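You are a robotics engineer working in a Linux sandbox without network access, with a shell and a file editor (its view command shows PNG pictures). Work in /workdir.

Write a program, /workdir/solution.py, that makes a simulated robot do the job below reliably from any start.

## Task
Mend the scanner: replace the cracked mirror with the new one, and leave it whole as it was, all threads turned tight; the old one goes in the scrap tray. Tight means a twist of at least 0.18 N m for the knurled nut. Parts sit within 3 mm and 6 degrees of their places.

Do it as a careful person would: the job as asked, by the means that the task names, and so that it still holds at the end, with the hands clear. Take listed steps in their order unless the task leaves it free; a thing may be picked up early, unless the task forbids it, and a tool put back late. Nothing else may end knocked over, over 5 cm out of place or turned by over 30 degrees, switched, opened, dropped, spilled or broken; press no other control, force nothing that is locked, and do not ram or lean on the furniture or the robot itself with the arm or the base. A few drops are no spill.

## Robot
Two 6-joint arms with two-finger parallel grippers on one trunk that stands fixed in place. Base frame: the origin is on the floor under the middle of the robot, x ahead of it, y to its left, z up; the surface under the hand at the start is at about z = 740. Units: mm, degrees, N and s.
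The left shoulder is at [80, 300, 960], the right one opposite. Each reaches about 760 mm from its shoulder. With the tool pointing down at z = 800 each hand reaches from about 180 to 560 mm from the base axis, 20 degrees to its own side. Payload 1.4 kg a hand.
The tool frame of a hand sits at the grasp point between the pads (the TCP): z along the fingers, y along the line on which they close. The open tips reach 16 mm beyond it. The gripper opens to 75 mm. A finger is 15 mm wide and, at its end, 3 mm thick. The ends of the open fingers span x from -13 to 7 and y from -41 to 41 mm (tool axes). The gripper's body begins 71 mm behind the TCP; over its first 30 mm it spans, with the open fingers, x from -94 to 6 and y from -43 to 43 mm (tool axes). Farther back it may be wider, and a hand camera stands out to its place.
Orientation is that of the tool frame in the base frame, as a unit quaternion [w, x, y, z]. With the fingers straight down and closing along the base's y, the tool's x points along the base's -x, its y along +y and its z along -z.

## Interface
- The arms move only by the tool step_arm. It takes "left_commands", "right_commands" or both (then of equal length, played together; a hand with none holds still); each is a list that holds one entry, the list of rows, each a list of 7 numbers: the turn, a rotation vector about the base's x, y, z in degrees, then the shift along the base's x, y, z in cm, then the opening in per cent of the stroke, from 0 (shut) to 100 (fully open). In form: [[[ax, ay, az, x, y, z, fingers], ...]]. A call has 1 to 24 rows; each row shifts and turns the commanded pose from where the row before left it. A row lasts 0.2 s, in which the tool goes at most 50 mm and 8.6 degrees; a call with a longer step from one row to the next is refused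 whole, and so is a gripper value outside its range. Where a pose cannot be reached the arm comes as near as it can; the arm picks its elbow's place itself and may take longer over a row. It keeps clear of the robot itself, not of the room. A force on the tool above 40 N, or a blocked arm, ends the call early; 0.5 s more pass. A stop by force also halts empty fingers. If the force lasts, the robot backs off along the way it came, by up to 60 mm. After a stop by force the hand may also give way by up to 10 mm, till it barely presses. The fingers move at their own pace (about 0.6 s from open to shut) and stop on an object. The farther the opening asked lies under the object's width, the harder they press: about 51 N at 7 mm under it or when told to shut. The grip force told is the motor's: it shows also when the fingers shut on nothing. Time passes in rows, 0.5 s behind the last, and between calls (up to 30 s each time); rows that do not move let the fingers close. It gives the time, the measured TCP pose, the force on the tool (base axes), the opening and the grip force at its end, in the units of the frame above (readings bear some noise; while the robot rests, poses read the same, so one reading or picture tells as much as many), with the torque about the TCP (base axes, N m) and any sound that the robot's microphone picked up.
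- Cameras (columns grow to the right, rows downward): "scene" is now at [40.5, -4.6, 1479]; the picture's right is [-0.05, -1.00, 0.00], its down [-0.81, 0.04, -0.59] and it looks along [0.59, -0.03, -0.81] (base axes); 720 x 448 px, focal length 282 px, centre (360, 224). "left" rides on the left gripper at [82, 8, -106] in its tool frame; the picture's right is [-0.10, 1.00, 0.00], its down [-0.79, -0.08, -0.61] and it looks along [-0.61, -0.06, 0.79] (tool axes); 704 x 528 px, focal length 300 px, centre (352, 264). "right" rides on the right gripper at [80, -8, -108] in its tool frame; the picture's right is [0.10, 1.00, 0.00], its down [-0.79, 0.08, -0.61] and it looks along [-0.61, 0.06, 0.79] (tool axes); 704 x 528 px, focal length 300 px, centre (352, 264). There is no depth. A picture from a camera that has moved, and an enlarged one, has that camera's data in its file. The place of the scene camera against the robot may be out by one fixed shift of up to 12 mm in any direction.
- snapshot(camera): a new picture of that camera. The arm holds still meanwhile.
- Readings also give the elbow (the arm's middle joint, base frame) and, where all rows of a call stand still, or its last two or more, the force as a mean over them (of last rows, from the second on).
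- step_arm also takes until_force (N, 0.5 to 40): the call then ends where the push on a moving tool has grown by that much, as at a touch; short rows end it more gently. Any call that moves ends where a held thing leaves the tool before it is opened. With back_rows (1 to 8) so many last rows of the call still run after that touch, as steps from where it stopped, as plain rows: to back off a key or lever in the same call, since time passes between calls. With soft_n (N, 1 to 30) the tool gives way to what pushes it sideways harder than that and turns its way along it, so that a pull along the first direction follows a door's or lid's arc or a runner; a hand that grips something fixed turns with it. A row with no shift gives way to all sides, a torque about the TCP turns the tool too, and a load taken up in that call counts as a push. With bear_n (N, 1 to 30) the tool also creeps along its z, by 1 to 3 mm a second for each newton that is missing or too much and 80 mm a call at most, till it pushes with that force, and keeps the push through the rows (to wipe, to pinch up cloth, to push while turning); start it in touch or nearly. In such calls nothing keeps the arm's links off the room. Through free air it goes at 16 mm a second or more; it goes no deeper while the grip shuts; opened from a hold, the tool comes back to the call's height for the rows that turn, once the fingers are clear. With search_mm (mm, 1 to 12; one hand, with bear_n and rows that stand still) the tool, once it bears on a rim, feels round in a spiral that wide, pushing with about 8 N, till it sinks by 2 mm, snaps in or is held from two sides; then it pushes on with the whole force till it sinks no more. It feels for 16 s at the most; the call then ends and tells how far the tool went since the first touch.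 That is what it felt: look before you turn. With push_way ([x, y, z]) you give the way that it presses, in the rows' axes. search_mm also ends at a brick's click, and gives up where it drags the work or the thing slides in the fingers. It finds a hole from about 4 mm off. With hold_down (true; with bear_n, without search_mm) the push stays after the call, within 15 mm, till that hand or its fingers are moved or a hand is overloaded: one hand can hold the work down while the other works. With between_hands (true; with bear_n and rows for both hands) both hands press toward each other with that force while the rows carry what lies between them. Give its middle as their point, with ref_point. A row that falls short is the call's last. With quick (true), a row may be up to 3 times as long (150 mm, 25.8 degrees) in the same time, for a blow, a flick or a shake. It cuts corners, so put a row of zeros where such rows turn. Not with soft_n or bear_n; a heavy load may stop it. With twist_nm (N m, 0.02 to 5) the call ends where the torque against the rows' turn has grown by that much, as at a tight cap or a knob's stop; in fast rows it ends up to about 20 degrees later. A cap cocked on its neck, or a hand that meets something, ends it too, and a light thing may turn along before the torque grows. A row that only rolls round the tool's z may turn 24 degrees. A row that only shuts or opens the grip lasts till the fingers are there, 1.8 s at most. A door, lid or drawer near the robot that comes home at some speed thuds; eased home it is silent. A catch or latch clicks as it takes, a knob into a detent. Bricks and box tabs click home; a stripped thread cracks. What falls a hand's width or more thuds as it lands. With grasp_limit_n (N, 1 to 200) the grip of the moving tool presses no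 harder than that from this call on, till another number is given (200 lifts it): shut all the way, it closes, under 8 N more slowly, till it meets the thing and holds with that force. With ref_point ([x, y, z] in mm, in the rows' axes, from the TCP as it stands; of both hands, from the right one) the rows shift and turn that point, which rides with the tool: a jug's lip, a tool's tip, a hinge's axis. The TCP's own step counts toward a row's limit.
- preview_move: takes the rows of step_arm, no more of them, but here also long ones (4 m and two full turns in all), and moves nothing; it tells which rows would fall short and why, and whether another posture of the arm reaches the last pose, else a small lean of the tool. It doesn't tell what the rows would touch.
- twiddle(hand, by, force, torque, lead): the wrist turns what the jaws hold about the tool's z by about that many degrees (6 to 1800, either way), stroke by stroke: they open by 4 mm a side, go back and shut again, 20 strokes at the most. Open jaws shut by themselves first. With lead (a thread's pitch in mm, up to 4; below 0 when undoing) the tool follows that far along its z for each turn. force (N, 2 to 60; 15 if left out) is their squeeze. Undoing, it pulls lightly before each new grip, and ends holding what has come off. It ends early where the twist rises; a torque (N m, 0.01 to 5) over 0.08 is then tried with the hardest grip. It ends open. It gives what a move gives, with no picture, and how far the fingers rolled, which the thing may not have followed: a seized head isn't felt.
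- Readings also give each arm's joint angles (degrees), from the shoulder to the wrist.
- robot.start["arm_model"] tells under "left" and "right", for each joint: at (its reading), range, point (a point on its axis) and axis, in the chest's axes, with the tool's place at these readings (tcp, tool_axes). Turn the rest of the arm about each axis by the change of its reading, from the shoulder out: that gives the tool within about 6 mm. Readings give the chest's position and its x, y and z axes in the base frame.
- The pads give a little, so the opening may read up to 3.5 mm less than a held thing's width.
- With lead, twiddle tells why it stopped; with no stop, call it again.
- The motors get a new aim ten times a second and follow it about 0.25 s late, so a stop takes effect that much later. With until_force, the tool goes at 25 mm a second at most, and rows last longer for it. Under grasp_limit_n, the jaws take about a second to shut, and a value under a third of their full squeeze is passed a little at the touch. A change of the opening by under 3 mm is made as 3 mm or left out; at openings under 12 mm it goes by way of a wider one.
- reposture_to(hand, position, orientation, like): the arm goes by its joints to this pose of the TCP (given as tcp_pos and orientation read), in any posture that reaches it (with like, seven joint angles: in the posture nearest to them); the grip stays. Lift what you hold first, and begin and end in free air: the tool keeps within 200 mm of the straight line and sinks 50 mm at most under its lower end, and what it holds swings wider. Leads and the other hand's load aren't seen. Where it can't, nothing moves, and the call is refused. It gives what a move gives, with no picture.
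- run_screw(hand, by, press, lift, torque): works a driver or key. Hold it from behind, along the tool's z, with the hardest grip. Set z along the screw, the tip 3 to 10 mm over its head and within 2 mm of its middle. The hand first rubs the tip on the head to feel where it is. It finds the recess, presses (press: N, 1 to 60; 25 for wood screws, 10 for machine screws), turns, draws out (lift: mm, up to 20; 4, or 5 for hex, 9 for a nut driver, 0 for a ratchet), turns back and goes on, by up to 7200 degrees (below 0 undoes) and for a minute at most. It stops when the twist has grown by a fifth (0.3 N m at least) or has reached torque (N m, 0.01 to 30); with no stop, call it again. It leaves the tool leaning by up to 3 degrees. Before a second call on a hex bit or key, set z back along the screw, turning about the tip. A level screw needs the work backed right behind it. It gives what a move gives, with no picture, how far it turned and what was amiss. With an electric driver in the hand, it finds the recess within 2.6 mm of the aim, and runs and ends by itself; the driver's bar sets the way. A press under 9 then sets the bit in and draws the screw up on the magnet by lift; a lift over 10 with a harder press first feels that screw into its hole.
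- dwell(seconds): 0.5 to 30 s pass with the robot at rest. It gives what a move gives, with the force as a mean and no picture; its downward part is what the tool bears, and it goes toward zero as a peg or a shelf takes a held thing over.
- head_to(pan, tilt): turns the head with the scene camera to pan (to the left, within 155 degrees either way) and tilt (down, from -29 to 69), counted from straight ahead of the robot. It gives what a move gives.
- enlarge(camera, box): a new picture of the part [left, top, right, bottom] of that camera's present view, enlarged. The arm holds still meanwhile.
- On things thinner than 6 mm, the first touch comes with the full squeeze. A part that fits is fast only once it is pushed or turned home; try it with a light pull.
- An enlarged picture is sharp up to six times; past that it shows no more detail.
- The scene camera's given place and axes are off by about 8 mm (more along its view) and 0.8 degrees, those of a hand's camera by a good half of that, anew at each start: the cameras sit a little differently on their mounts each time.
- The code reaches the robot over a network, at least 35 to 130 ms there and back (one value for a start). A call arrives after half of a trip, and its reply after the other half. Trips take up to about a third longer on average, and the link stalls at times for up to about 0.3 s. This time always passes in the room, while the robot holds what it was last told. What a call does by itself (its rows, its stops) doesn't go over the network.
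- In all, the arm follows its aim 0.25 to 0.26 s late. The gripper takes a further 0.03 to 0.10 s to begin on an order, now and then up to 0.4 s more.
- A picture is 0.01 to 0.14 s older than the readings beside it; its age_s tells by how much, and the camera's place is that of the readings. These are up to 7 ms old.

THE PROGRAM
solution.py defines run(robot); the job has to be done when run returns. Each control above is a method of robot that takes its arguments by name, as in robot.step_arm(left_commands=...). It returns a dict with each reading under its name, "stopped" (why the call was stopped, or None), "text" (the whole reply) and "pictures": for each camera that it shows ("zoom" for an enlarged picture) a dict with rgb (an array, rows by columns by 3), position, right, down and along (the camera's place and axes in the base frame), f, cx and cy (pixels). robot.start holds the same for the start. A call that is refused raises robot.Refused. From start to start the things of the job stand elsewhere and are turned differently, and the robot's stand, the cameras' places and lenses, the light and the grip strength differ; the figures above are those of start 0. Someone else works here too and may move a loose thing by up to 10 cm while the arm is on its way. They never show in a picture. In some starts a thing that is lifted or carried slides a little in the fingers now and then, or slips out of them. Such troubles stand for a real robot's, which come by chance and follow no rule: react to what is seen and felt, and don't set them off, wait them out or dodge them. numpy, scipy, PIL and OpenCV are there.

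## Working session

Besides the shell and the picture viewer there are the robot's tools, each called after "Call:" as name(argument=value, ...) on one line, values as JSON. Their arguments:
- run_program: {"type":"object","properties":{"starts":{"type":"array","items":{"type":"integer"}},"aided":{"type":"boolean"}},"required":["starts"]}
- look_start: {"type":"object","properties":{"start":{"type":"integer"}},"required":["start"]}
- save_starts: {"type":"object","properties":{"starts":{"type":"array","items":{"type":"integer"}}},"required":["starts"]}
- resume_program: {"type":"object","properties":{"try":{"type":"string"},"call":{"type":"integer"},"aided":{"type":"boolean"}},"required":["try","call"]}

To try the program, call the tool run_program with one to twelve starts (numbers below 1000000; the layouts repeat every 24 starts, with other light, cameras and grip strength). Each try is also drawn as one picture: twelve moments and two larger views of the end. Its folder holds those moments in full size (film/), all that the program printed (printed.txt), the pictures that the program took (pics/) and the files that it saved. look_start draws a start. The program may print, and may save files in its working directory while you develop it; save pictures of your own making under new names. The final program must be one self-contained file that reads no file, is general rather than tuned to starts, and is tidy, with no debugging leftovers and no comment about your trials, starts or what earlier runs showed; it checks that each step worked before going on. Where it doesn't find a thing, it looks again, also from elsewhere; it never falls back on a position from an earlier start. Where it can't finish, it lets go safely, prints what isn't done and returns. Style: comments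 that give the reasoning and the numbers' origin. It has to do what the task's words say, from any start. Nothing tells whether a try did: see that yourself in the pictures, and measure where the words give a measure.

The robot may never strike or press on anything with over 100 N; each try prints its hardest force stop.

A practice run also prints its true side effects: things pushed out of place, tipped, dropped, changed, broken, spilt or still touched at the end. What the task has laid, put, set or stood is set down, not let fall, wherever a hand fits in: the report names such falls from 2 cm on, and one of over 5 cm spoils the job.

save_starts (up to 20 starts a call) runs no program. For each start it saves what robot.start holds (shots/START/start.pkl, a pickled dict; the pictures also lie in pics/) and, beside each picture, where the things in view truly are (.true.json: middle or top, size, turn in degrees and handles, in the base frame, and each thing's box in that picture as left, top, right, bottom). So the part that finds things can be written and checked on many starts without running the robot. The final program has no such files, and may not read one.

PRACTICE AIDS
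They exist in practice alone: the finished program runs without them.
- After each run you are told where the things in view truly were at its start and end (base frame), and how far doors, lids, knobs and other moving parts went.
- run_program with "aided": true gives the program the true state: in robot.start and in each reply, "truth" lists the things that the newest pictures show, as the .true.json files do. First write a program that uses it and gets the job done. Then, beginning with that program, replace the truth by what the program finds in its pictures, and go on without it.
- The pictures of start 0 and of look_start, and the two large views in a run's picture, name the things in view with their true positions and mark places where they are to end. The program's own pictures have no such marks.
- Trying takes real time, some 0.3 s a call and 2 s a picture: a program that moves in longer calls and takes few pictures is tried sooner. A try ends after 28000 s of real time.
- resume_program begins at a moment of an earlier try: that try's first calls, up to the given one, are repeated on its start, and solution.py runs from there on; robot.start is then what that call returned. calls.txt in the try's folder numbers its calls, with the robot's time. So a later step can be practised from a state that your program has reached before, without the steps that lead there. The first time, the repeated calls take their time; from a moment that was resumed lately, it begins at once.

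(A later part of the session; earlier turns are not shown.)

Call:
run_program(starts=[132,133,134,135,136,137,144,145,146,147,148,149])

```text
start 132: the program ran to its end; ended at 1448 s after 825 calls; force stops 0; side effects: none; picture: runs/045_start132/film.png
truly, at the start (base frame, mm): scanner body middle [391.0, 4.0, 800.0], turned -97.0 degrees; mirror middle [460.0, -276.0, 764.0], turned -122.0 degrees; light shield middle [391.0, 4.0, 795.0], turned -97.0 degrees; scanner window middle [391.0, 4.0, 812.0], turned -97.0 degrees; laser head middle [391.0, 4.0, 854.0], turned -97.0 degrees; knurled nut middle [398.0, 56.0, 854.0], turned -97.0 degrees; knurled nut middle [385.0, -47.0, 854.0], turned -97.0 degrees; cracked mirror middle [391.0, 4.0, 810.0], turned -97.0 degrees; scan scrap top [471.0, 218.0, 744.0], turned -124.0 degrees; scrap tray middle [471.0, 218.0, 755.0], turned -124.0 degrees; leaflet middle [678.0, -206.0, 873.0], turned -107.0 degrees
truly, at the end (base frame, mm): scanner body middle [391.0, 4.0, 800.0], turned -98.0 degrees; mirror middle [390.0, 4.0, 810.0], turned -94.0 degrees; light shield middle [390.0, 3.0, 795.0], turned -97.0 degrees; scanner window middle [390.0, 4.0, 812.0], turned -97.0 degrees; laser head middle [391.0, 4.0, 854.0], turned -98.0 degrees; knurled nut middle [398.0, 55.0, 854.0], turned -47.0 degrees; knurled nut middle [383.0, -48.0, 854.0], turned -101.0 degrees; cracked mirror middle [471.0, 222.0, 768.0], turned 55.0 degrees; scan scrap top [471.0, 218.0, 744.0], turned -124.0 degrees
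A nut is tight: the twist read 0.36 N m.
A nut is tight: the twist read 0.37 N m.
The scanner is mended.

start 133: the program ran to its end; ended at 1402 s after 799 calls; force stops 0; side effects: none; picture: runs/045_start133/film.png
truly, at the start (base frame, mm): scanner body middle [473.0, -190.0, 800.0], turned -73.0 degrees; mirror middle [429.0, -433.0, 764.0], turned -102.0 degrees; light shield middle [473.0, -190.0, 795.0], turned -73.0 degrees; scanner window middle [473.0, -190.0, 812.0], turned -73.0 degrees; laser head middle [473.0, -190.0, 854.0], turned -73.0 degrees; knurled nut middle [459.0, -140.0, 854.0], turned -73.0 degrees; knurled nut middle [488.0, -240.0, 854.0], turned -73.0 degrees; cracked mirror middle [473.0, -190.0, 810.0], turned -73.0 degrees; scan scrap top [476.0, 23.0, 744.0], turned -89.0 degrees; scrap tray middle [476.0, 23.0, 755.0], turned -89.0 degrees; leaflet middle [689.0, -280.0, 873.0], turned -84.0 degrees
truly, at the end (base frame, mm): scanner body middle [473.0, -190.0, 800.0], turned -73.0 degrees; mirror middle [473.0, -191.0, 810.0], turned -74.0 degrees; light shield middle [472.0, -191.0, 795.0], turned -73.0 degrees; scanner window middle [473.0, -190.0, 812.0], turned -74.0 degrees; laser head middle [473.0, -190.0, 854.0], turned -73.0 degrees; knurled nut middle [458.0, -141.0, 854.0], turned -45.0 degrees; knurled nut middle [488.0, -240.0, 854.0], turned -33.0 degrees; cracked mirror middle [480.0, 23.0, 768.0], turned -99.0 degrees; scan scrap top [476.0, 23.0, 744.0], turned -89.0 degrees
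A nut is tight: the twist read 0.36 N m.
While trying to put a nut on and turn it tight: the nut isn't seen.
A nut is tight: the twist read 0.43 N m.
The scanner is mended.

start 134: the program ran to its end; ended at 1800 s after 490 calls; force stops 0; side effects: scan nut on the floor; picture: runs/045_start134/film.png
truly, at the start (base frame, mm): scanner body middle [446.0, -252.0, 800.0], turned -82.0 degrees; mirror middle [598.0, -288.0, 764.0], turned -109.0 degrees; light shield middle [446.0, -252.0, 795.0], turned -82.0 degrees; scanner window middle [446.0, -252.0, 812.0], turned -82.0 degrees; laser head middle [445.0, -252.0, 854.0], turned -82.0 degrees; knurled nut middle [438.0, -201.0, 854.0], turned -82.0 degrees; knurled nut middle [453.0, -304.0, 854.0], turned -82.0 degrees; cracked mirror middle [446.0, -252.0, 810.0], turned -82.0 degrees; scan scrap top [362.0, -64.0, 744.0], turned 157.0 degrees; scrap tray middle [362.0, -64.0, 755.0], turned 157.0 degrees
truly, at the end (base frame, mm): scanner body middle [446.0, -252.0, 800.0], turned -82.0 degrees; mirror middle [598.0, -288.0, 764.0], turned -109.0 degrees; light shield middle [445.0, -252.0, 795.0], turned -82.0 degrees; scanner window middle [445.0, -252.0, 812.0], turned -82.0 degrees; laser head middle [446.0, -252.0, 854.0], turned -82.0 degrees; knurled nut middle [453.0, -304.0, 854.0], turned -82.0 degrees; cracked mirror middle [445.0, -252.0, 810.0], turned -82.0 degrees; scan scrap top [362.0, -64.0, 744.0], turned 157.0 degrees
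While trying to take a nut off: the right hand was stopped: stopped in row 7 (right hand): the held thing left the tool; the commanded pose is now the measured one.
While trying to take a nut off: the nut is nowhere to be seen.
While trying to take a nut off: the nut is nowhere to be seen.
Not done: take a nut off; take a nut off; take the laser head off; take the window off; take the light shield off; see which way the mirror faces; put the cracked mirror in the scrap tray; fit the new mirror; fit the light shield; fit the window; fit the laser head; put a nut on and turn it tight; put a nut on and turn it tight.

start 135: the program ran to its end; ended at 1618 s after 954 calls; force stops 0; side effects: none; picture: runs/045_start135/film.png
truly, at the start (base frame, mm): scanner body middle [477.0, -151.0, 800.0], turned -146.0 degrees; mirror middle [434.0, -335.0, 764.0], turned 20.0 degrees; light shield middle [477.0, -151.0, 795.0], turned -146.0 degrees; scanner window middle [477.0, -151.0, 812.0], turned -146.0 degrees; laser head middle [477.0, -151.0, 854.0], turned -146.0 degrees; knurled nut middle [520.0, -122.0, 854.0], turned -146.0 degrees; knurled nut middle [433.0, -180.0, 854.0], turned -146.0 degrees; scan scrap top [527.0, 54.0, 744.0], turned -84.0 degrees; scrap tray middle [527.0, 54.0, 755.0], turned -84.0 degrees
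truly, at the end (base frame, mm): scanner body middle [477.0, -150.0, 800.0], turned -147.0 degrees; mirror middle [477.0, -150.0, 810.0], turned -147.0 degrees; light shield middle [477.0, -150.0, 795.0], turned -146.0 degrees; scanner window middle [477.0, -151.0, 812.0], turned -147.0 degrees; laser head middle [477.0, -151.0, 854.0], turned -147.0 degrees; knurled nut middle [520.0, -122.0, 854.0], turned -56.0 degrees; knurled nut middle [433.0, -179.0, 854.0], turned -107.0 degrees; cracked mirror middle [533.0, 60.0, 768.0], turned 9.0 degrees; scan scrap top [527.0, 54.0, 744.0], turned -84.0 degrees
While trying to fit the laser head: the laser head doesn't sit right.
While trying to fit the laser head: the laser head doesn't sit right.
A nut is tight: the twist read 0.38 N m.
A nut is tight: the twist read 0.37 N m.
The scanner is mended.

start 136: the program ran to its end; ended at 1310 s after 775 calls; force stops 0; side effects: none; picture: runs/045_start136/film.png
truly, at the start (base frame, mm): scanner body middle [434.0, -220.0, 800.0], turned -106.0 degrees; mirror middle [428.0, -437.0, 764.0], turned -59.0 degrees; light shield middle [434.0, -220.0, 795.0], turned -106.0 degrees; scanner window middle [434.0, -220.0, 812.0], turned -106.0 degrees; laser head middle [434.0, -220.0, 854.0], turned -106.0 degrees; knurled nut middle [449.0, -170.0, 854.0], turned -106.0 degrees; knurled nut middle [420.0, -270.0, 854.0], turned -106.0 degrees; cracked mirror middle [434.0, -220.0, 810.0], turned -106.0 degrees; scan scrap top [450.0, 108.0, 744.0], turned -74.0 degrees; scrap tray middle [450.0, 108.0, 755.0], turned -74.0 degrees
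truly, at the end (base frame, mm): scanner body middle [433.0, -219.0, 800.0], turned -106.0 degrees; mirror middle [433.0, -219.0, 810.0], turned -106.0 degrees; light shield middle [432.0, -218.0, 795.0], turned -106.0 degrees; scanner window middle [433.0, -219.0, 812.0], turned -106.0 degrees; laser head middle [433.0, -219.0, 854.0], turned -106.0 degrees; knurled nut middle [448.0, -169.0, 854.0], turned -65.0 degrees; knurled nut middle [419.0, -269.0, 854.0], turned -73.0 degrees; cracked mirror middle [454.0, 110.0, 768.0], turned -54.0 degrees; scan scrap top [450.0, 108.0, 744.0], turned -74.0 degrees
A nut is tight: the twist read 0.36 N m.
A nut is tight: the twist read 0.37 N m.
The scanner is mended.

start 137: the program ran to its end; ended at 1323 s after 769 calls; force stops 0; side effects: none; picture: runs/045_start137/film.png
truly, at the start (base frame, mm): scanner body middle [354.0, -163.0, 800.0], turned -73.0 degrees; mirror middle [482.0, -333.0, 764.0], turned -143.0 degrees; light shield middle [354.0, -163.0, 795.0], turned -73.0 degrees; scanner window middle [354.0, -163.0, 812.0], turned -73.0 degrees; laser head middle [354.0, -163.0, 854.0], turned -73.0 degrees; knurled nut middle [340.0, -113.0, 854.0], turned -73.0 degrees; knurled nut middle [369.0, -213.0, 854.0], turned -73.0 degrees; cracked mirror middle [354.0, -163.0, 810.0], turned -73.0 degrees; scan scrap top [428.0, 6.0, 744.0], turned -96.0 degrees; scrap tray middle [428.0, 6.0, 755.0], turned -96.0 degrees
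truly, at the end (base frame, mm): scanner body middle [354.0, -163.0, 800.0], turned -73.0 degrees; mirror middle [354.0, -163.0, 810.0], turned -73.0 degrees; light shield middle [353.0, -163.0, 795.0], turned -73.0 degrees; scanner window middle [354.0, -164.0, 812.0], turned -73.0 degrees; laser head middle [353.0, -163.0, 854.0], turned -73.0 degrees; knurled nut middle [339.0, -113.0, 854.0], turned -34.0 degrees; knurled nut middle [369.0, -213.0, 854.0], turned -35.0 degrees; cracked mirror middle [431.0, 8.0, 768.0], turned -65.0 degrees; scan scrap top [428.0, 6.0, 744.0], turned -96.0 degrees
While trying to fit the light shield: the light shield isn't seen.
A nut is tight: the twist read 0.37 N m.
A nut is tight: the twist read 0.40 N m.
The scanner is mended.

start 144: the program ran to its end; ended at 1420 s after 852 calls; force stops 0; side effects: none; picture: runs/045_start144/film.png
truly, at the start (base frame, mm): scanner body middle [504.0, -289.0, 800.0], turned -83.0 degrees; mirror middle [650.0, -280.0, 764.0], turned 129.0 degrees; light shield middle [504.0, -289.0, 795.0], turned -83.0 degrees; scanner window middle [504.0, -289.0, 812.0], turned -83.0 degrees; laser head middle [504.0, -289.0, 854.0], turned -83.0 degrees; knurled nut middle [498.0, -238.0, 854.0], turned -83.0 degrees; knurled nut middle [510.0, -341.0, 854.0], turned -83.0 degrees; cracked mirror middle [504.0, -289.0, 810.0], turned -83.0 degrees; scan scrap top [562.0, -99.0, 744.0], turned -106.0 degrees; scrap tray middle [562.0, -99.0, 755.0], turned -106.0 degrees
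truly, at the end (base frame, mm): scanner body middle [504.0, -289.0, 800.0], turned -83.0 degrees; mirror middle [504.0, -289.0, 810.0], turned -84.0 degrees; light shield middle [504.0, -289.0, 795.0], turned -83.0 degrees; scanner window middle [503.0, -288.0, 812.0], turned -82.0 degrees; laser head middle [504.0, -289.0, 854.0], turned -83.0 degrees; knurled nut middle [497.0, -238.0, 854.0], turned -42.0 degrees; knurled nut middle [510.0, -341.0, 854.0], turned -41.0 degrees; cracked mirror middle [565.0, -96.0, 768.0], turned 74.0 degrees; scan scrap top [562.0, -99.0, 744.0], turned -106.0 degrees
While trying to take a nut off: the nut meets something over the table.
While trying to fit the light shield: the light shield has been moved.
A nut is tight: the twist read 0.38 N m.
A nut is tight: the twist read 0.41 N m.
The scanner is mended.

start 145: the program ran to its end; ended at 1401 s after 817 calls; force stops 0; side effects: none; picture: runs/045_start145/film.png
truly, at the start (base frame, mm): scanner body middle [495.0, -231.0, 800.0], turned -82.0 degrees; mirror middle [653.0, -197.0, 764.0], turned -175.0 degrees; light shield middle [495.0, -231.0, 795.0], turned -82.0 degrees; scanner window middle [495.0, -231.0, 812.0], turned -82.0 degrees; laser head middle [495.0, -231.0, 854.0], turned -82.0 degrees; knurled nut middle [487.0, -179.0, 854.0], turned -82.0 degrees; knurled nut middle [502.0, -282.0, 854.0], turned -82.0 degrees; cracked mirror middle [495.0, -231.0, 810.0], turned -82.0 degrees; scan scrap top [526.0, -19.0, 744.0], turned 65.0 degrees; scrap tray middle [526.0, -19.0, 755.0], turned 65.0 degrees
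truly, at the end (base frame, mm): scanner body middle [494.0, -231.0, 800.0], turned -82.0 degrees; mirror middle [494.0, -231.0, 810.0], turned -77.0 degrees; light shield middle [493.0, -231.0, 795.0], turned -75.0 degrees; scanner window middle [493.0, -231.0, 812.0], turned -83.0 degrees; laser head middle [493.0, -231.0, 854.0], turned -82.0 degrees; knurled nut middle [487.0, -179.0, 854.0], turned -96.0 degrees; knurled nut middle [501.0, -282.0, 854.0], turned -40.0 degrees; cracked mirror middle [527.0, -18.0, 768.0], turned 66.0 degrees; scan scrap top [526.0, -19.0, 744.0], turned 65.0 degrees
A nut is tight: the twist read 0.36 N m.
A nut is tight: the twist read 0.37 N m.
The scanner is mended.

start 146: the program ran to its end; ended at 1307 s after 834 calls; force stops 0; side effects: none; picture: runs/045_start146/film.png
truly, at the start (base frame, mm): scanner body middle [450.0, -145.0, 800.0], turned -102.0 degrees; mirror middle [603.0, -217.0, 764.0], turned 120.0 degrees; light shield middle [450.0, -145.0, 795.0], turned -102.0 degrees; scanner window middle [450.0, -145.0, 812.0], turned -102.0 degrees; laser head middle [450.0, -145.0, 854.0], turned -102.0 degrees; knurled nut middle [461.0, -94.0, 854.0], turned -102.0 degrees; knurled nut middle [439.0, -196.0, 854.0], turned -102.0 degrees; cracked mirror middle [450.0, -145.0, 810.0], turned -102.0 degrees; scan scrap top [499.0, 52.0, 744.0], turned -57.0 degrees; scrap tray middle [499.0, 52.0, 755.0], turned -57.0 degrees
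truly, at the end (base frame, mm): scanner body middle [450.0, -144.0, 800.0], turned -102.0 degrees; mirror middle [450.0, -144.0, 810.0], turned -102.0 degrees; light shield middle [369.0, -334.0, 749.0], turned -170.0 degrees; scanner window middle [372.0, -8.0, 766.0], turned -80.0 degrees; laser head middle [458.0, -394.0, 756.0], turned -131.0 degrees; knurled nut middle [358.0, -97.0, 747.0], turned 45.0 degrees; knurled nut middle [430.0, -275.0, 747.0], turned -165.0 degrees; cracked mirror middle [500.0, 56.0, 768.0], turned -28.0 degrees; scan scrap top [499.0, 53.0, 744.0], turned -57.0 degrees
While trying to fit the new mirror: the hand has no room to fit the new mirror.
While trying to fit the new mirror: the hand has no room to fit the new mirror.
While trying to fit the light shield: the hand has no room to fit the light shield.
While trying to fit the light shield: the hand has no room to fit the light shield.
While trying to fit the light shield: the light shield has been moved.
While trying to fit the light shield: the hand has no room to fit the light shield.
While trying to fit the light shield: the hand has no room to fit the light shield.
While trying to fit the light shield: the hand has no room to fit the light shield.
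While trying to fit the light shield: the hand has no room to fit the light shield.
While trying to fit the light shield: the hand has no room to fit the light shield.
Not done: fit the light shield; fit the window; fit the laser head; put a nut on and turn it tight; put a nut on and turn it tight.

start 147: the program ran to its end; ended at 1530 s after 854 calls; force stops 0; side effects: none; picture: runs/045_start147/film.png
truly, at the start (base frame, mm): scanner body middle [537.0, -282.0, 800.0], turned -125.0 degrees; mirror middle [575.0, -426.0, 764.0], turned 16.0 degrees; light shield middle [536.0, -282.0, 795.0], turned -125.0 degrees; scanner window middle [536.0, -282.0, 812.0], turned -125.0 degrees; laser head middle [536.0, -282.0, 854.0], turned -125.0 degrees; knurled nut middle [566.0, -239.0, 854.0], turned -125.0 degrees; knurled nut middle [507.0, -325.0, 854.0], turned -125.0 degrees; cracked mirror middle [536.0, -282.0, 810.0], turned -125.0 degrees; scan scrap top [511.0, 47.0, 744.0], turned -86.0 degrees; scrap tray middle [511.0, 47.0, 755.0], turned -86.0 degrees
truly, at the end (base frame, mm): scanner body middle [536.0, -281.0, 800.0], turned -125.0 degrees; mirror middle [536.0, -281.0, 810.0], turned -124.0 degrees; light shield middle [536.0, -280.0, 795.0], turned -124.0 degrees; scanner window middle [536.0, -281.0, 812.0], turned -125.0 degrees; laser head middle [536.0, -282.0, 854.0], turned -125.0 degrees; knurled nut middle [566.0, -239.0, 854.0], turned -30.0 degrees; knurled nut middle [507.0, -324.0, 854.0], turned -85.0 degrees; cracked mirror middle [512.0, 50.0, 768.0], turned 96.0 degrees; scan scrap top [511.0, 47.0, 744.0], turned -86.0 degrees
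A nut is tight: the twist read 0.37 N m.
A nut is tight: the twist read 0.37 N m.
The scanner is mended.

start 148: the program ran to its end; ended at 1539 s after 868 calls; force stops 0; side effects: none; picture: runs/045_start148/film.png
truly, at the start (base frame, mm): scanner body middle [461.0, -65.0, 800.0], turned -95.0 degrees; mirror middle [575.0, -60.0, 764.0], turned -149.0 degrees; light shield middle [461.0, -65.0, 795.0], turned -95.0 degrees; scanner window middle [461.0, -65.0, 812.0], turned -95.0 degrees; laser head middle [461.0, -65.0, 854.0], turned -95.0 degrees; knurled nut middle [465.0, -14.0, 854.0], turned -95.0 degrees; knurled nut middle [456.0, -117.0, 854.0], turned -95.0 degrees; cracked mirror middle [461.0, -65.0, 810.0], turned -95.0 degrees; scan scrap top [552.0, 259.0, 744.0], turned -91.0 degrees; scrap tray middle [552.0, 259.0, 755.0], turned -91.0 degrees
truly, at the end (base frame, mm): scanner body middle [460.0, -65.0, 800.0], turned -95.0 degrees; mirror middle [460.0, -65.0, 810.0], turned -95.0 degrees; light shield middle [459.0, -66.0, 795.0], turned -98.0 degrees; scanner window middle [460.0, -65.0, 812.0], turned -105.0 degrees; laser head middle [460.0, -65.0, 854.0], turned -95.0 degrees; knurled nut middle [465.0, -13.0, 854.0], turned -102.0 degrees; knurled nut middle [456.0, -117.0, 854.0], turned -60.0 degrees; cracked mirror middle [553.0, 261.0, 768.0], turned 89.0 degrees; scan scrap top [552.0, 259.0, 744.0], turned -91.0 degrees
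While trying to fit the window: the window has been moved.
A nut is tight: the twist read 0.40 N m.
A nut is tight: the twist read 0.38 N m.
The scanner is mended.

start 149: the program ran to its end; ended at 1891 s after 998 calls; force stops 0; side effects: none; picture: runs/045_start149/film.png
truly, at the start (base frame, mm): scanner body middle [487.0, 30.0, 800.0], turned -178.0 degrees; mirror middle [520.0, -178.0, 764.0], turned 131.0 degrees; light shield middle [487.0, 30.0, 795.0], turned -178.0 degrees; scanner window middle [487.0, 30.0, 812.0], turned -178.0 degrees; laser head middle [487.0, 30.0, 854.0], turned -178.0 degrees; knurled nut middle [539.0, 32.0, 854.0], turned -178.0 degrees; knurled nut middle [435.0, 29.0, 854.0], turned -178.0 degrees; cracked mirror middle [487.0, 30.0, 810.0], turned -178.0 degrees; scan scrap top [607.0, 251.0, 744.0], turned -64.0 degrees; scrap tray middle [607.0, 251.0, 755.0], turned -64.0 degrees
truly, at the end (base frame, mm): scanner body middle [488.0, 30.0, 800.0], turned -178.0 degrees; light shield middle [488.0, 29.0, 795.0], turned -177.0 degrees; scanner window middle [488.0, 29.0, 812.0], turned -178.0 degrees; laser head middle [488.0, 30.0, 854.0], turned -178.0 degrees; knurled nut middle [540.0, 32.0, 854.0], turned -127.0 degrees; knurled nut middle [436.0, 28.0, 854.0], turned 167.0 degrees; cracked mirror middle [613.0, 250.0, 768.0], turned -85.0 degrees; scan scrap top [607.0, 251.0, 744.0], turned -64.0 degrees
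A nut is tight: the twist read 0.37 N m.
A nut is tight: the twist read 0.36 N m.
The scanner is mended.
```

```bash
cd /workdir; cat src/50_planning.py
```

```text
# ---------------------------------------------------------------- planning grips and paths

def block(top, r=0.0, x=0.0, y=0.0, hx=0.0, hy=0.0):
    """An obstacle seen from above: a rectangle of half sizes hx, hy, grown by r, that reaches up to
    'top'. The hand always comes from above, so what lies under an overhang doesn't matter."""
    return [x, y, top, 0.0, hx, hy, r]


def blocks_at(blocks, T):
    blocks = np.array(blocks, float)
    blocks[:, :3] = apply(upright(*T[:3, 3], yaw_of(T)), blocks[:, :3])
    blocks[:, 3] += np.radians(yaw_of(T))
    return blocks


def distances(points, blocks):
    """Level and upward distance of each point from each block."""
    x, y, top, yaw, hx, hy, r = blocks.T
    dx, dy, c, s = points[:, :1] - x, points[:, 1:2] - y, np.cos(yaw), np.sin(yaw)
    level = np.hypot(np.maximum(abs(dx * c + dy * s) - hx, 0), np.maximum(abs(dy * c - dx * s) - hy, 0)) - r
    return np.maximum(level, 0), np.maximum(points[:, 2:] - top, 0)


def finger_points():
    """Points round a finger's cross-sections, closer together than a stud is thick."""
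    points = []
    for z in np.r_[15.5:-48:-4, -52:-72:-9]:
        back = np.interp(-z, [-15.5, -7.1, 32.4, 71], [4, -11.6, -47, -84])
        thick = np.interp(-z, [-15.5, 12.7, 31, 71], [3, 7.6, 15, 26])
        xs, ys = np.linspace(back, 6, 2 + int((6 - back) / 5)), np.linspace(0, thick, 2 + int(thick / 5))
        points += [box(xs, (0, thick), (z,)), box((back, 6), ys, (z,))]
    return np.unique(np.vstack(points), axis=0)


FINGER_POINTS = finger_points()
# The gripper's body, the motor behind it, and the camera with its bracket.
HAND_POINTS = np.vstack([box(np.linspace(-94, 6, 9), np.linspace(-58, 58, 9), (-71,)),
                         box((-94, -44, 6), (-58, 0, 58), (-86, -101)),
                         turned([(40, z) for z in (-125, -150, -175, -200)], -44, n=10),
                         box((66, 86, 106), (-26, 0, 26), (-96, -120, -144)),
                         box((25, 45), (-14, 14), (-112, -140))])


# The trunk, seen from above. The robot refuses to bring a hand within 130 mm of it.
TRUNK = np.array([block(920, hx=40, hy=360)])


def fingers(width):
    half = FINGER_POINTS + [0, width / 2, 0]
    return np.vstack([half, half * [1, -1, 1]])


def hand_room(T, width, blocks):
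    """How freely the hand stands, where 1 is enough: 3 mm beside and 1.5 mm under the fingers, and
    10 mm round the rest of it, which a tilt of the hand moves farther."""
    level, up = distances(apply(T, fingers(width)), blocks)
    return min(np.hypot(level / 3, up / 1.5).min(), np.hypot(*distances(apply(T, HAND_POINTS), blocks)).min() / 10)


def bearing(arm, p):
    return np.degrees(np.arctan2(p[1] - arm.base[1], p[0] - arm.base[0]))


def arm_room(arm, T):
    """As hand_room, for the joints: 1 is 4 degrees from the nearest limit. A joint meets its hard
    stop by its true angle, so its offset counts too, with half as much again for its play."""
    angles = posture(arm.base, arm.reading_for(T, 1))[0]
    offsets = arm.survey.x[arm.survey.block[arm.side][:6]]
    trunk = np.hypot(*distances(apply(T, HAND_POINTS), TRUNK)).min()
    return (min(joint_room(angles), joint_room(angles + 1.5 * offsets), (trunk - 110) / 5) - arm.margin) / 4


PINCH = np.array([-1.5, 0.0, 8.0])   # the middle of the pads' wedge-shaped ends, in the tool frame
LEANS = range(10, 46, 5)             # a leant hand reaches farther; past 45 its camera meets the table
YAWS = range(0, 360, 10)
PLAY = 12.0                          # how much wider than a part the fingers open to pass it
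SAFE = 886.0                         # over the scanner's top (870), wherever it may have been moved to


def pinching(p, yaw, lean):
    """The tool pose that has the pads' ends at p."""
    return tool_pose(p, yaw, lean) @ pose(-PINCH)


def over(T, hang):
    """T raised till what hangs that far below it is at the safe height."""
    return raised(T, max(0, SAFE + hang - T[2, 3]))


def way_room(arm, part, G):
    """The joints' least room at a grip and on the ways to it, with and without the part."""
    return min(arm_room(arm, T) for T in (G, over(G, part.radius + 10), part.clear_of(G), over(part.clear_of(G), 33)))


def grip_merits(arms, part, T, blocks):
    """How well each arm holds a part at T, by lean and by the hand's yaw against the part's: over
    0 where there is room enough, and best with a slight lean and an unrolled wrist."""
    p = T[:3, 3]
    merits = np.full((len(arms), len(LEANS), len(YAWS)), -9.0)
    for (i, arm), (j, lean), (k, yaw) in product(*map(enumerate, (arms, LEANS, YAWS))):
        roll = abs(wrap(yaw_of(T) + yaw - bearing(arm, p)))
        if roll < 115 and norm(p[:2] - arm.base[:2]) < 700:
            G = part.grip(T, yaw, lean)
            room = min(arm_room(arm, G), arm_room(arm, over(G, part.pinch + 8)))
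            if room > 0:
                room = min(room, hand_room(G, part.width + PLAY, blocks), 1.6)
            merits[i, j, k] = room - 1 + (room >= 1) * (0.5 - abs(lean - 15) / 120 - roll / 600)
    return merits


def common_grip(here, there, turns):
    """The best grip that serves at both ends, for a goal that may be turned by any of 'turns'.
    The lean is the same at both, so the part stays upright. Gives merit, arm, lean, yaw, turn."""
    both = np.array([np.minimum(here, np.roll(there, -turn // 10, 2)) for turn in turns])
    both[0] += 0.15 * (both[0] > 0)   # rather the way round that it was
    n, i, j, k = np.unravel_index(both.argmax(), both.shape)
    return both.max(), i, LEANS[j], YAWS[k], turns[n]


def widest_sweep(arm, p, width, blocks):
    """The lean and the ends of the longest stroke with which a hand can turn a nut pinched at p."""
    best = (0, 0, 0, 0)
    for lean in LEANS:
        first = None
        for yaw in bearing(arm, p) + np.arange(-100, 101, 10):
            G = pinching(p, yaw, lean)
            if min(arm_room(arm, G), arm_room(arm, over(G, 20))) < 1 or hand_room(G, width, blocks) < 1:
                first = None
                continue
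            first = yaw if first is None else first
            best = max(best, ((yaw - first) * (1 - abs(lean - 15) / 100), lean, first, yaw))
    return best[1:]


def crossing(arm, start, goal, height, extra_lean):
    """Poses from over 'start' to over 'goal', swung round the arm's base no lower than 'height'.
    The hand's yaw is counted from the arm's bearing, so the wrist never rolls through its stop."""
    ends = []
    for T in (start, goal):
        turn = bearing(arm, T[:3, 3])
        ends.append([turn, norm(T[:2, 3] - arm.base[:2]), max(T[2, 3], height), wrap(yaw_of(T) - turn), lean_of(T)])
    first, last = np.array(ends)
    n = 1 + int(max(norm(goal[:2, 3] - start[:2, 3]) / 30, abs(last - first)[3:].max() / 7.5))
    poses = [raised(start, first[2] - start[2, 3])]
    for s in np.arange(1, n) / n:
        turn, reach, z, yaw, lean = first + (last - first) * s
        x, y = arm.base[:2] + reach * np.array([np.cos(np.radians(turn)), np.sin(np.radians(turn))])
        poses.append(tool_pose((x, y, z), turn + yaw, lean + extra_lean * np.sin(np.pi * s)))
    return poses + [raised(goal, last[2] - goal[2, 3])]


def route(arm, goal, blocks, hang):
    """The lowest free crossing to over 'goal' that keeps the fingers or their load at a safe height.
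    An arm that is already at a limit may stay as near to it on its way out."""
    least = min(0, arm_room(arm, arm.tool) - 0.2)
    for height, extra_lean in product(np.arange(SAFE + hang, 1030, 15), (0, 12, 24)):
        poses = crossing(arm, arm.tool, goal, height, extra_lean)
        if all(arm_room(arm, T) > least and hand_room(T, arm.opening, blocks) > 1 for T in poses[1:-1]):
            return poses
    return None
```

```bash
cd /workdir && sed -n 40,272p src/70_job.py
```

```text
        cost = 0
        for T in near:
            arm = self.busy if len(near) == 1 else min(self.arms, key=lambda arm: norm(T[:3, 3] - arm.base))
            reach = norm((points - arm.base)[:, :2], axis=1)   # a hand has most room 290 to 430 mm from its base
            cost = cost + norm(points - T[:3, 3], axis=1) + 5 * np.maximum(abs(reach - 360) - 70, 0)
        while np.isfinite(cost).any():
            p = points[cost.argmin()]
            cost[norm(points - p, axis=1) < 40] = np.inf
            yield upright(*p)

    def plan(self, part, goal, turns):
        """Arm, lean, the hand's yaw against the part's, and the pose at which to put the part down:
        the goal, or else a place on the table from which a new grip, or the other arm, reaches it.
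        With no goal, any free place will do. The last value tells whether that ends the move."""
        start = self.place(part)
        here = self.preferred(self.merits(part, start))
        enough = min(0, here.max() - 0.01)   # where it stands, a tight grip is better than none
        if part.tipped or enough < -0.5:
            return self.rescue(part)
        here = np.where(here > enough, np.maximum(here, 0.01), here)
        if goal is not None:
            there = self.merits(part, goal)
            merit, i, lean, yaw, turn = common_grip(here, there, turns)
            if merit > 0:
                return self.arms[i], lean, yaw, goal @ upright(0, 0, 0, turn), True
        for _, spot in zip(range(12), self.spots(part, *[start] + [goal] * (goal is not None))):
            between, options = self.merits(part, spot), []
            for turn in YAWS:
                merit, i, lean, yaw, _ = common_grip(here, between, (turn,))
                if goal is not None:
                    merit = min(merit, common_grip(np.roll(between, -turn // 10, 2), there, turns)[0])
                options.append((merit, i, lean, yaw, turn))
            merit, i, lean, yaw, turn = max(options)
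            if merit > 0:
                return self.arms[i], lean, yaw, spot @ upright(0, 0, 0, turn), goal is None
        return self.rescue(part)

    def rescue(self, part):
        """As plan, with no place chosen yet, for a part that has fallen over or into a corner. It is
        taken with the hand leant one way, to be put down with the hand leant the other way. The table
        leaves room for 40 degrees each; from there the part topples upright, or is taken again."""
        T, options = self.place(part), []
        blocks = self.blocks(part, min(TABLE, T[2, 3]))
        yaws = (0, 180) if part.tipped and len(part.turns) <= 2 else YAWS
        for arm, lean, yaw in product(self.arms, range(-55, 56, 5), yaws):
            G = part.grip(T, yaw, lean)
            room = way_room(arm, part, G)
            if room > 0.3:
                room = min(room, *(hand_room(P, part.width + PLAY, blocks) for P in (G, part.clear_of(G))))
                closed = apply(inv(T) @ G, fingers(part.width + 4))
                if room > 0.1 and min(solid.distance(closed) for solid in part.model) > 1:
                    tilt = max(abs(lean_of(inv(T @ part.lie) @ G)) - 40, 0)
                    cost = tilt + 60 * max(1 - room, 0) - 2 * min(room, 3) + 8 * (arm is not self.busy)
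                    options.append((cost, arm, lean, yaw))
        if not options:
            raise Trouble(f"no hand can get at the {part.name}")
        return *min(options, key=lambda option: option[0])[1:], None, False

    # ---- taking and putting

    def descend(self, arm, G, heights, mm=10):
        """Down in stages, each of which also takes out what friction has left of the last."""
        for height in heights:
            self.go(arm, raised(G, height), mm=mm, until_force=22 if mm <= 4 else None)

    def pick(self, arm, part, lean, yaw):
        """Take a part that has just been looked at, and lift it clear of its guides."""
        planned, arm.opening = self.place(part), part.width + PLAY
        self.travel(arm, part.clear_of(part.grip(planned, yaw, lean)))
        if part.on == "scanner" and not self.sight_body(arm):
            raise Trouble("the scanner isn't seen")
        self.expect(part, planned)
        self.go(arm, part.clear_of(part.grip(self.place(part), yaw, lean)), mm=20)
        if not (self.sight(arm, part) if part.on == "table" else self.sight_body(arm)):
            raise Trouble(f"the {part.name} isn't seen")
        self.expect(part, planned)
        G = part.grip(self.place(part), yaw, lean)
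        arm.settle(part.clear_of(G), 0.8)
        for share in (0.2, 0):
            self.go(arm, part.clear_of(G, share), mm=8)
        arm.settle(G, 0.7)
        arm.grip(part.width - SQUEEZE)
        self.lift(arm, part, G)

    def expect(self, part, planned):
        """A grip that was planned for another place has to be planned anew."""
        if norm(gap(planned, self.place(part))[[0, 1, 5]]) > 12:
            raise Trouble(f"the {part.name} has been moved")

    def lift(self, arm, part, G):
        """Raise a gripped part. If the scanner rises with it, it is still fast, and is put back."""
        if not self.holds(arm, part):
            raise Trouble(f"the fingers have missed the {part.name}")
        seat = part.T if part.on == "scanner" else None
        part.T, part.on = inv(G) @ self.place(part), arm
        self.go(arm, raised(G, 10), mm=4)
        if seat is not None:
            found = self.fit_body(arm)
            if found is None or (arm.camera @ found.T @ seat)[2, 3] - DECK - seat[2, 3] > 4:
                self.go(arm, G, mm=4)
                self.release(arm, part, "scanner", seat)
                raise Trouble(f"the {part.name} doesn't seem to come away from the scanner")
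            for height in np.arange(part.guide + 10, 16, -15)[::-1]:
                self.go(arm, raised(G, height), mm=5)
        self.sight_held(arm, part)

    def release(self, arm, part, on, T):
        """Let go of a part that has come to stand at T, and draw the hand clear of it."""
        part.on, part.T = on, T
        arm.grip(part.width + PLAY)
        self.go(arm, part.clear_of(arm.tool), mm=10)

    def fits(self, arm, part, T, least):
        """Whether the hand has room to put its load at T, and to rise again, which takes less."""
        G, blocks = T @ inv(part.T), self.blocks(floor=apply(T, part.points)[:, 2].min() - 2)
        rising = arm_room(arm, over(G, self.hang(arm))) + 2
        return min(arm_room(arm, G), rising, hand_room(G, part.width + PLAY, blocks)) > least

    def check_spot(self, arm, part, T):
        """Something may have been put there since the head looked."""
        table = TableMap(arm.picture(), arm.camera)
        hidden = table.shadow(apply(self.place(part), part.points), 12) | ~table.seen
        taken = table.shadow(cylinder(part.radius + 12, 0, 0) + [*T[:2, 3], TABLE]) & ~hidden & ~table.bare
        if taken.sum() > 25:
            self.map.bare &= ~taken
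            raise Trouble(f"the place for the {part.name} is taken")

    def set_down(self, arm, part, T, in_tray=False):
        """Lower a held part at T till it bears on the table or in the tray, and only then let go."""
        self.travel(arm, T @ inv(part.T))
        self.sight_held(arm, part)
        if in_tray:
            if not (self.sight(arm, self.tray) or self.find(arm, self.tray)):
                raise Trouble("the scrap tray is lost")
            T = upright(*self.tray.T[:2, 3], T[2, 3], yaw_of(T))
            self.travel(arm, T @ inv(part.T))
        else:
            self.check_spot(arm, part, T)
        if not self.fits(arm, part, T, 0.3):
            raise Trouble(f"the hand has no room to put the {part.name} down")
        self.descend(arm, T @ inv(part.T), [20, 10], 15)
        arm.sink(10, 4)
        if abs(self.place(part)[2, 3] - T[2, 3]) > 8:
            raise Trouble(f"the {part.name} meets something over the table")
        self.release(arm, part, "table", levelled(self.place(part)))
        part.astray = part.tipped or not self.sight(arm, part)

    def park(self, arm, part):
        """Put a held part on any free place that this grip reaches, as nearly upright as the hand can lean."""
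        best = lean_of(inv(part.T @ part.lie))
        leans = sorted([best, *range(-70, 71, 5)], key=lambda lean: abs(wrap(lean - best)))
        spots = [spot[:3, 3] for spot in islice(self.spots(part, self.place(part)), 20)]
        for lean, p, roll in product(leans, spots, (0, 35, -35, 70, -70, 95, -95)):
            G = tool_pose(p, bearing(arm, p) + roll, lean)
            points = apply(G @ part.T, part.points)
            G = pose(p - [*points.mean(0)[:2], points[:, 2].min()]) @ G
            if (self.fits(arm, part, G @ part.T, 0.8) and way_room(arm, part, G) > 0.8
                    and route(arm, G, self.blocks(), self.hang(arm))):
                return self.set_down(arm, part, G @ part.T)
        raise Trouble(f"no place is free for the {part.name}")

    def recover(self):
        """After a mishap: empty the hand, gently, and get it clear of the work."""
        arm = self.busy
        arm.take(self.robot.dwell(seconds=0.5))
        part = self.load(arm)
        if part is not None and self.holds(arm, part):
            return self.park(arm, part)
        if part is not None:
            part.on, part.T, part.astray = "table", self.place(part), True
        arm.grip(max(arm.opening, (arm.width if part is None else part.width) + 6))
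        self.go(arm, over(arm.tool, 18), mm=8)

    def withdraw(self):
        """Leave the table with empty hands. A part for which no place is found is lowered where it is."""
        for _ in range(3):
            with suppress(Trouble, self.robot.Refused):
                self.recover()
                return self.stand_aside(self.busy)
        if self.load(self.busy) is not None:
            self.busy.sink(self.place(self.load(self.busy))[2, 3] - TABLE, 4)
        self.busy.grip(min(self.busy.width + PLAY, 75))
        self.busy.move(over(self.busy.tool, 60), mm=8)

    def insert(self, arm, part, seat, rest=0.0):
        """Lower a held part till it is 'rest' above its seat (a pose in the scanner's frame). It and
        the scanner are measured from the same place, so the errors of arm and camera cancel."""
        def goal():
            return self.survey.body() @ seat @ inv(part.T)

        def height():
            return arm.tool[2, 3] - goal()[2, 3] - rest

        self.travel(arm, goal())
        for attempt in range(4):
            for _ in range(2):
                if not self.sight_held(arm, part):
                    raise Trouble(f"the {part.name} isn't seen in the fingers")
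                if not self.sight_body(arm):
                    raise Trouble("the scanner isn't seen")
                if not self.fits(arm, part, self.survey.body() @ seat, 0.3):
                    raise Trouble(f"the hand has no room to fit the {part.name}")
                if norm(gap(arm.tool, goal())[[0, 1, 5]]) > 8:
                    self.travel(arm, goal())
                    continue
                self.descend(arm, goal(), [part.guide + 12], 12)
            arm.settle(raised(goal(), part.guide + 12), 0.5)
            self.descend(arm, goal(), [part.guide + 7, part.guide + 3], 5)
            for push in (5, 9, 9):
                if arm.sink(height(), push):
                    return self.release(arm, part, "scanner", raised(seat, rest))
                if push > 5:
                    arm.feel_in()
            self.go(arm, raised(goal(), part.guide + 12), mm=5)
        raise Trouble(f"the {part.name} won't go into its seat")

    def check_seat(self, arm, part):
        """Look whether a part sits well within the task's 3 mm and 6 degrees of where it was put.
        One view may err, so it is only taken to be wrong when two agree on that."""
        meant, wrong = part.T, []
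        for _ in chain([None], self.viewpoints(arm, apply(self.place(part), (0, 0, part.height / 2)))):
            T = self.sight_seated(arm, part, [0.8, 0.8, 2, 1.5, 1.5, 8], lifts=(0, 4)) if self.sight_body(arm) else None
            if T is None:
                continue
            miss = gap(meant, T)
            if norm(miss[:2]) < 2.2 and miss[2] < 1.8 and tilt_of(T) < 3 and (abs(miss[5]) < 3 or part is not self.new):
                return
            wrong.append(miss)
            if len(wrong) == 2:
                part.T = moved(meant, np.mean(wrong, 0))
                raise Trouble(f"the {part.name} doesn't sit right")
        part.astray = True
        raise Trouble(f"the {part.name} isn't seen in its seat")
```

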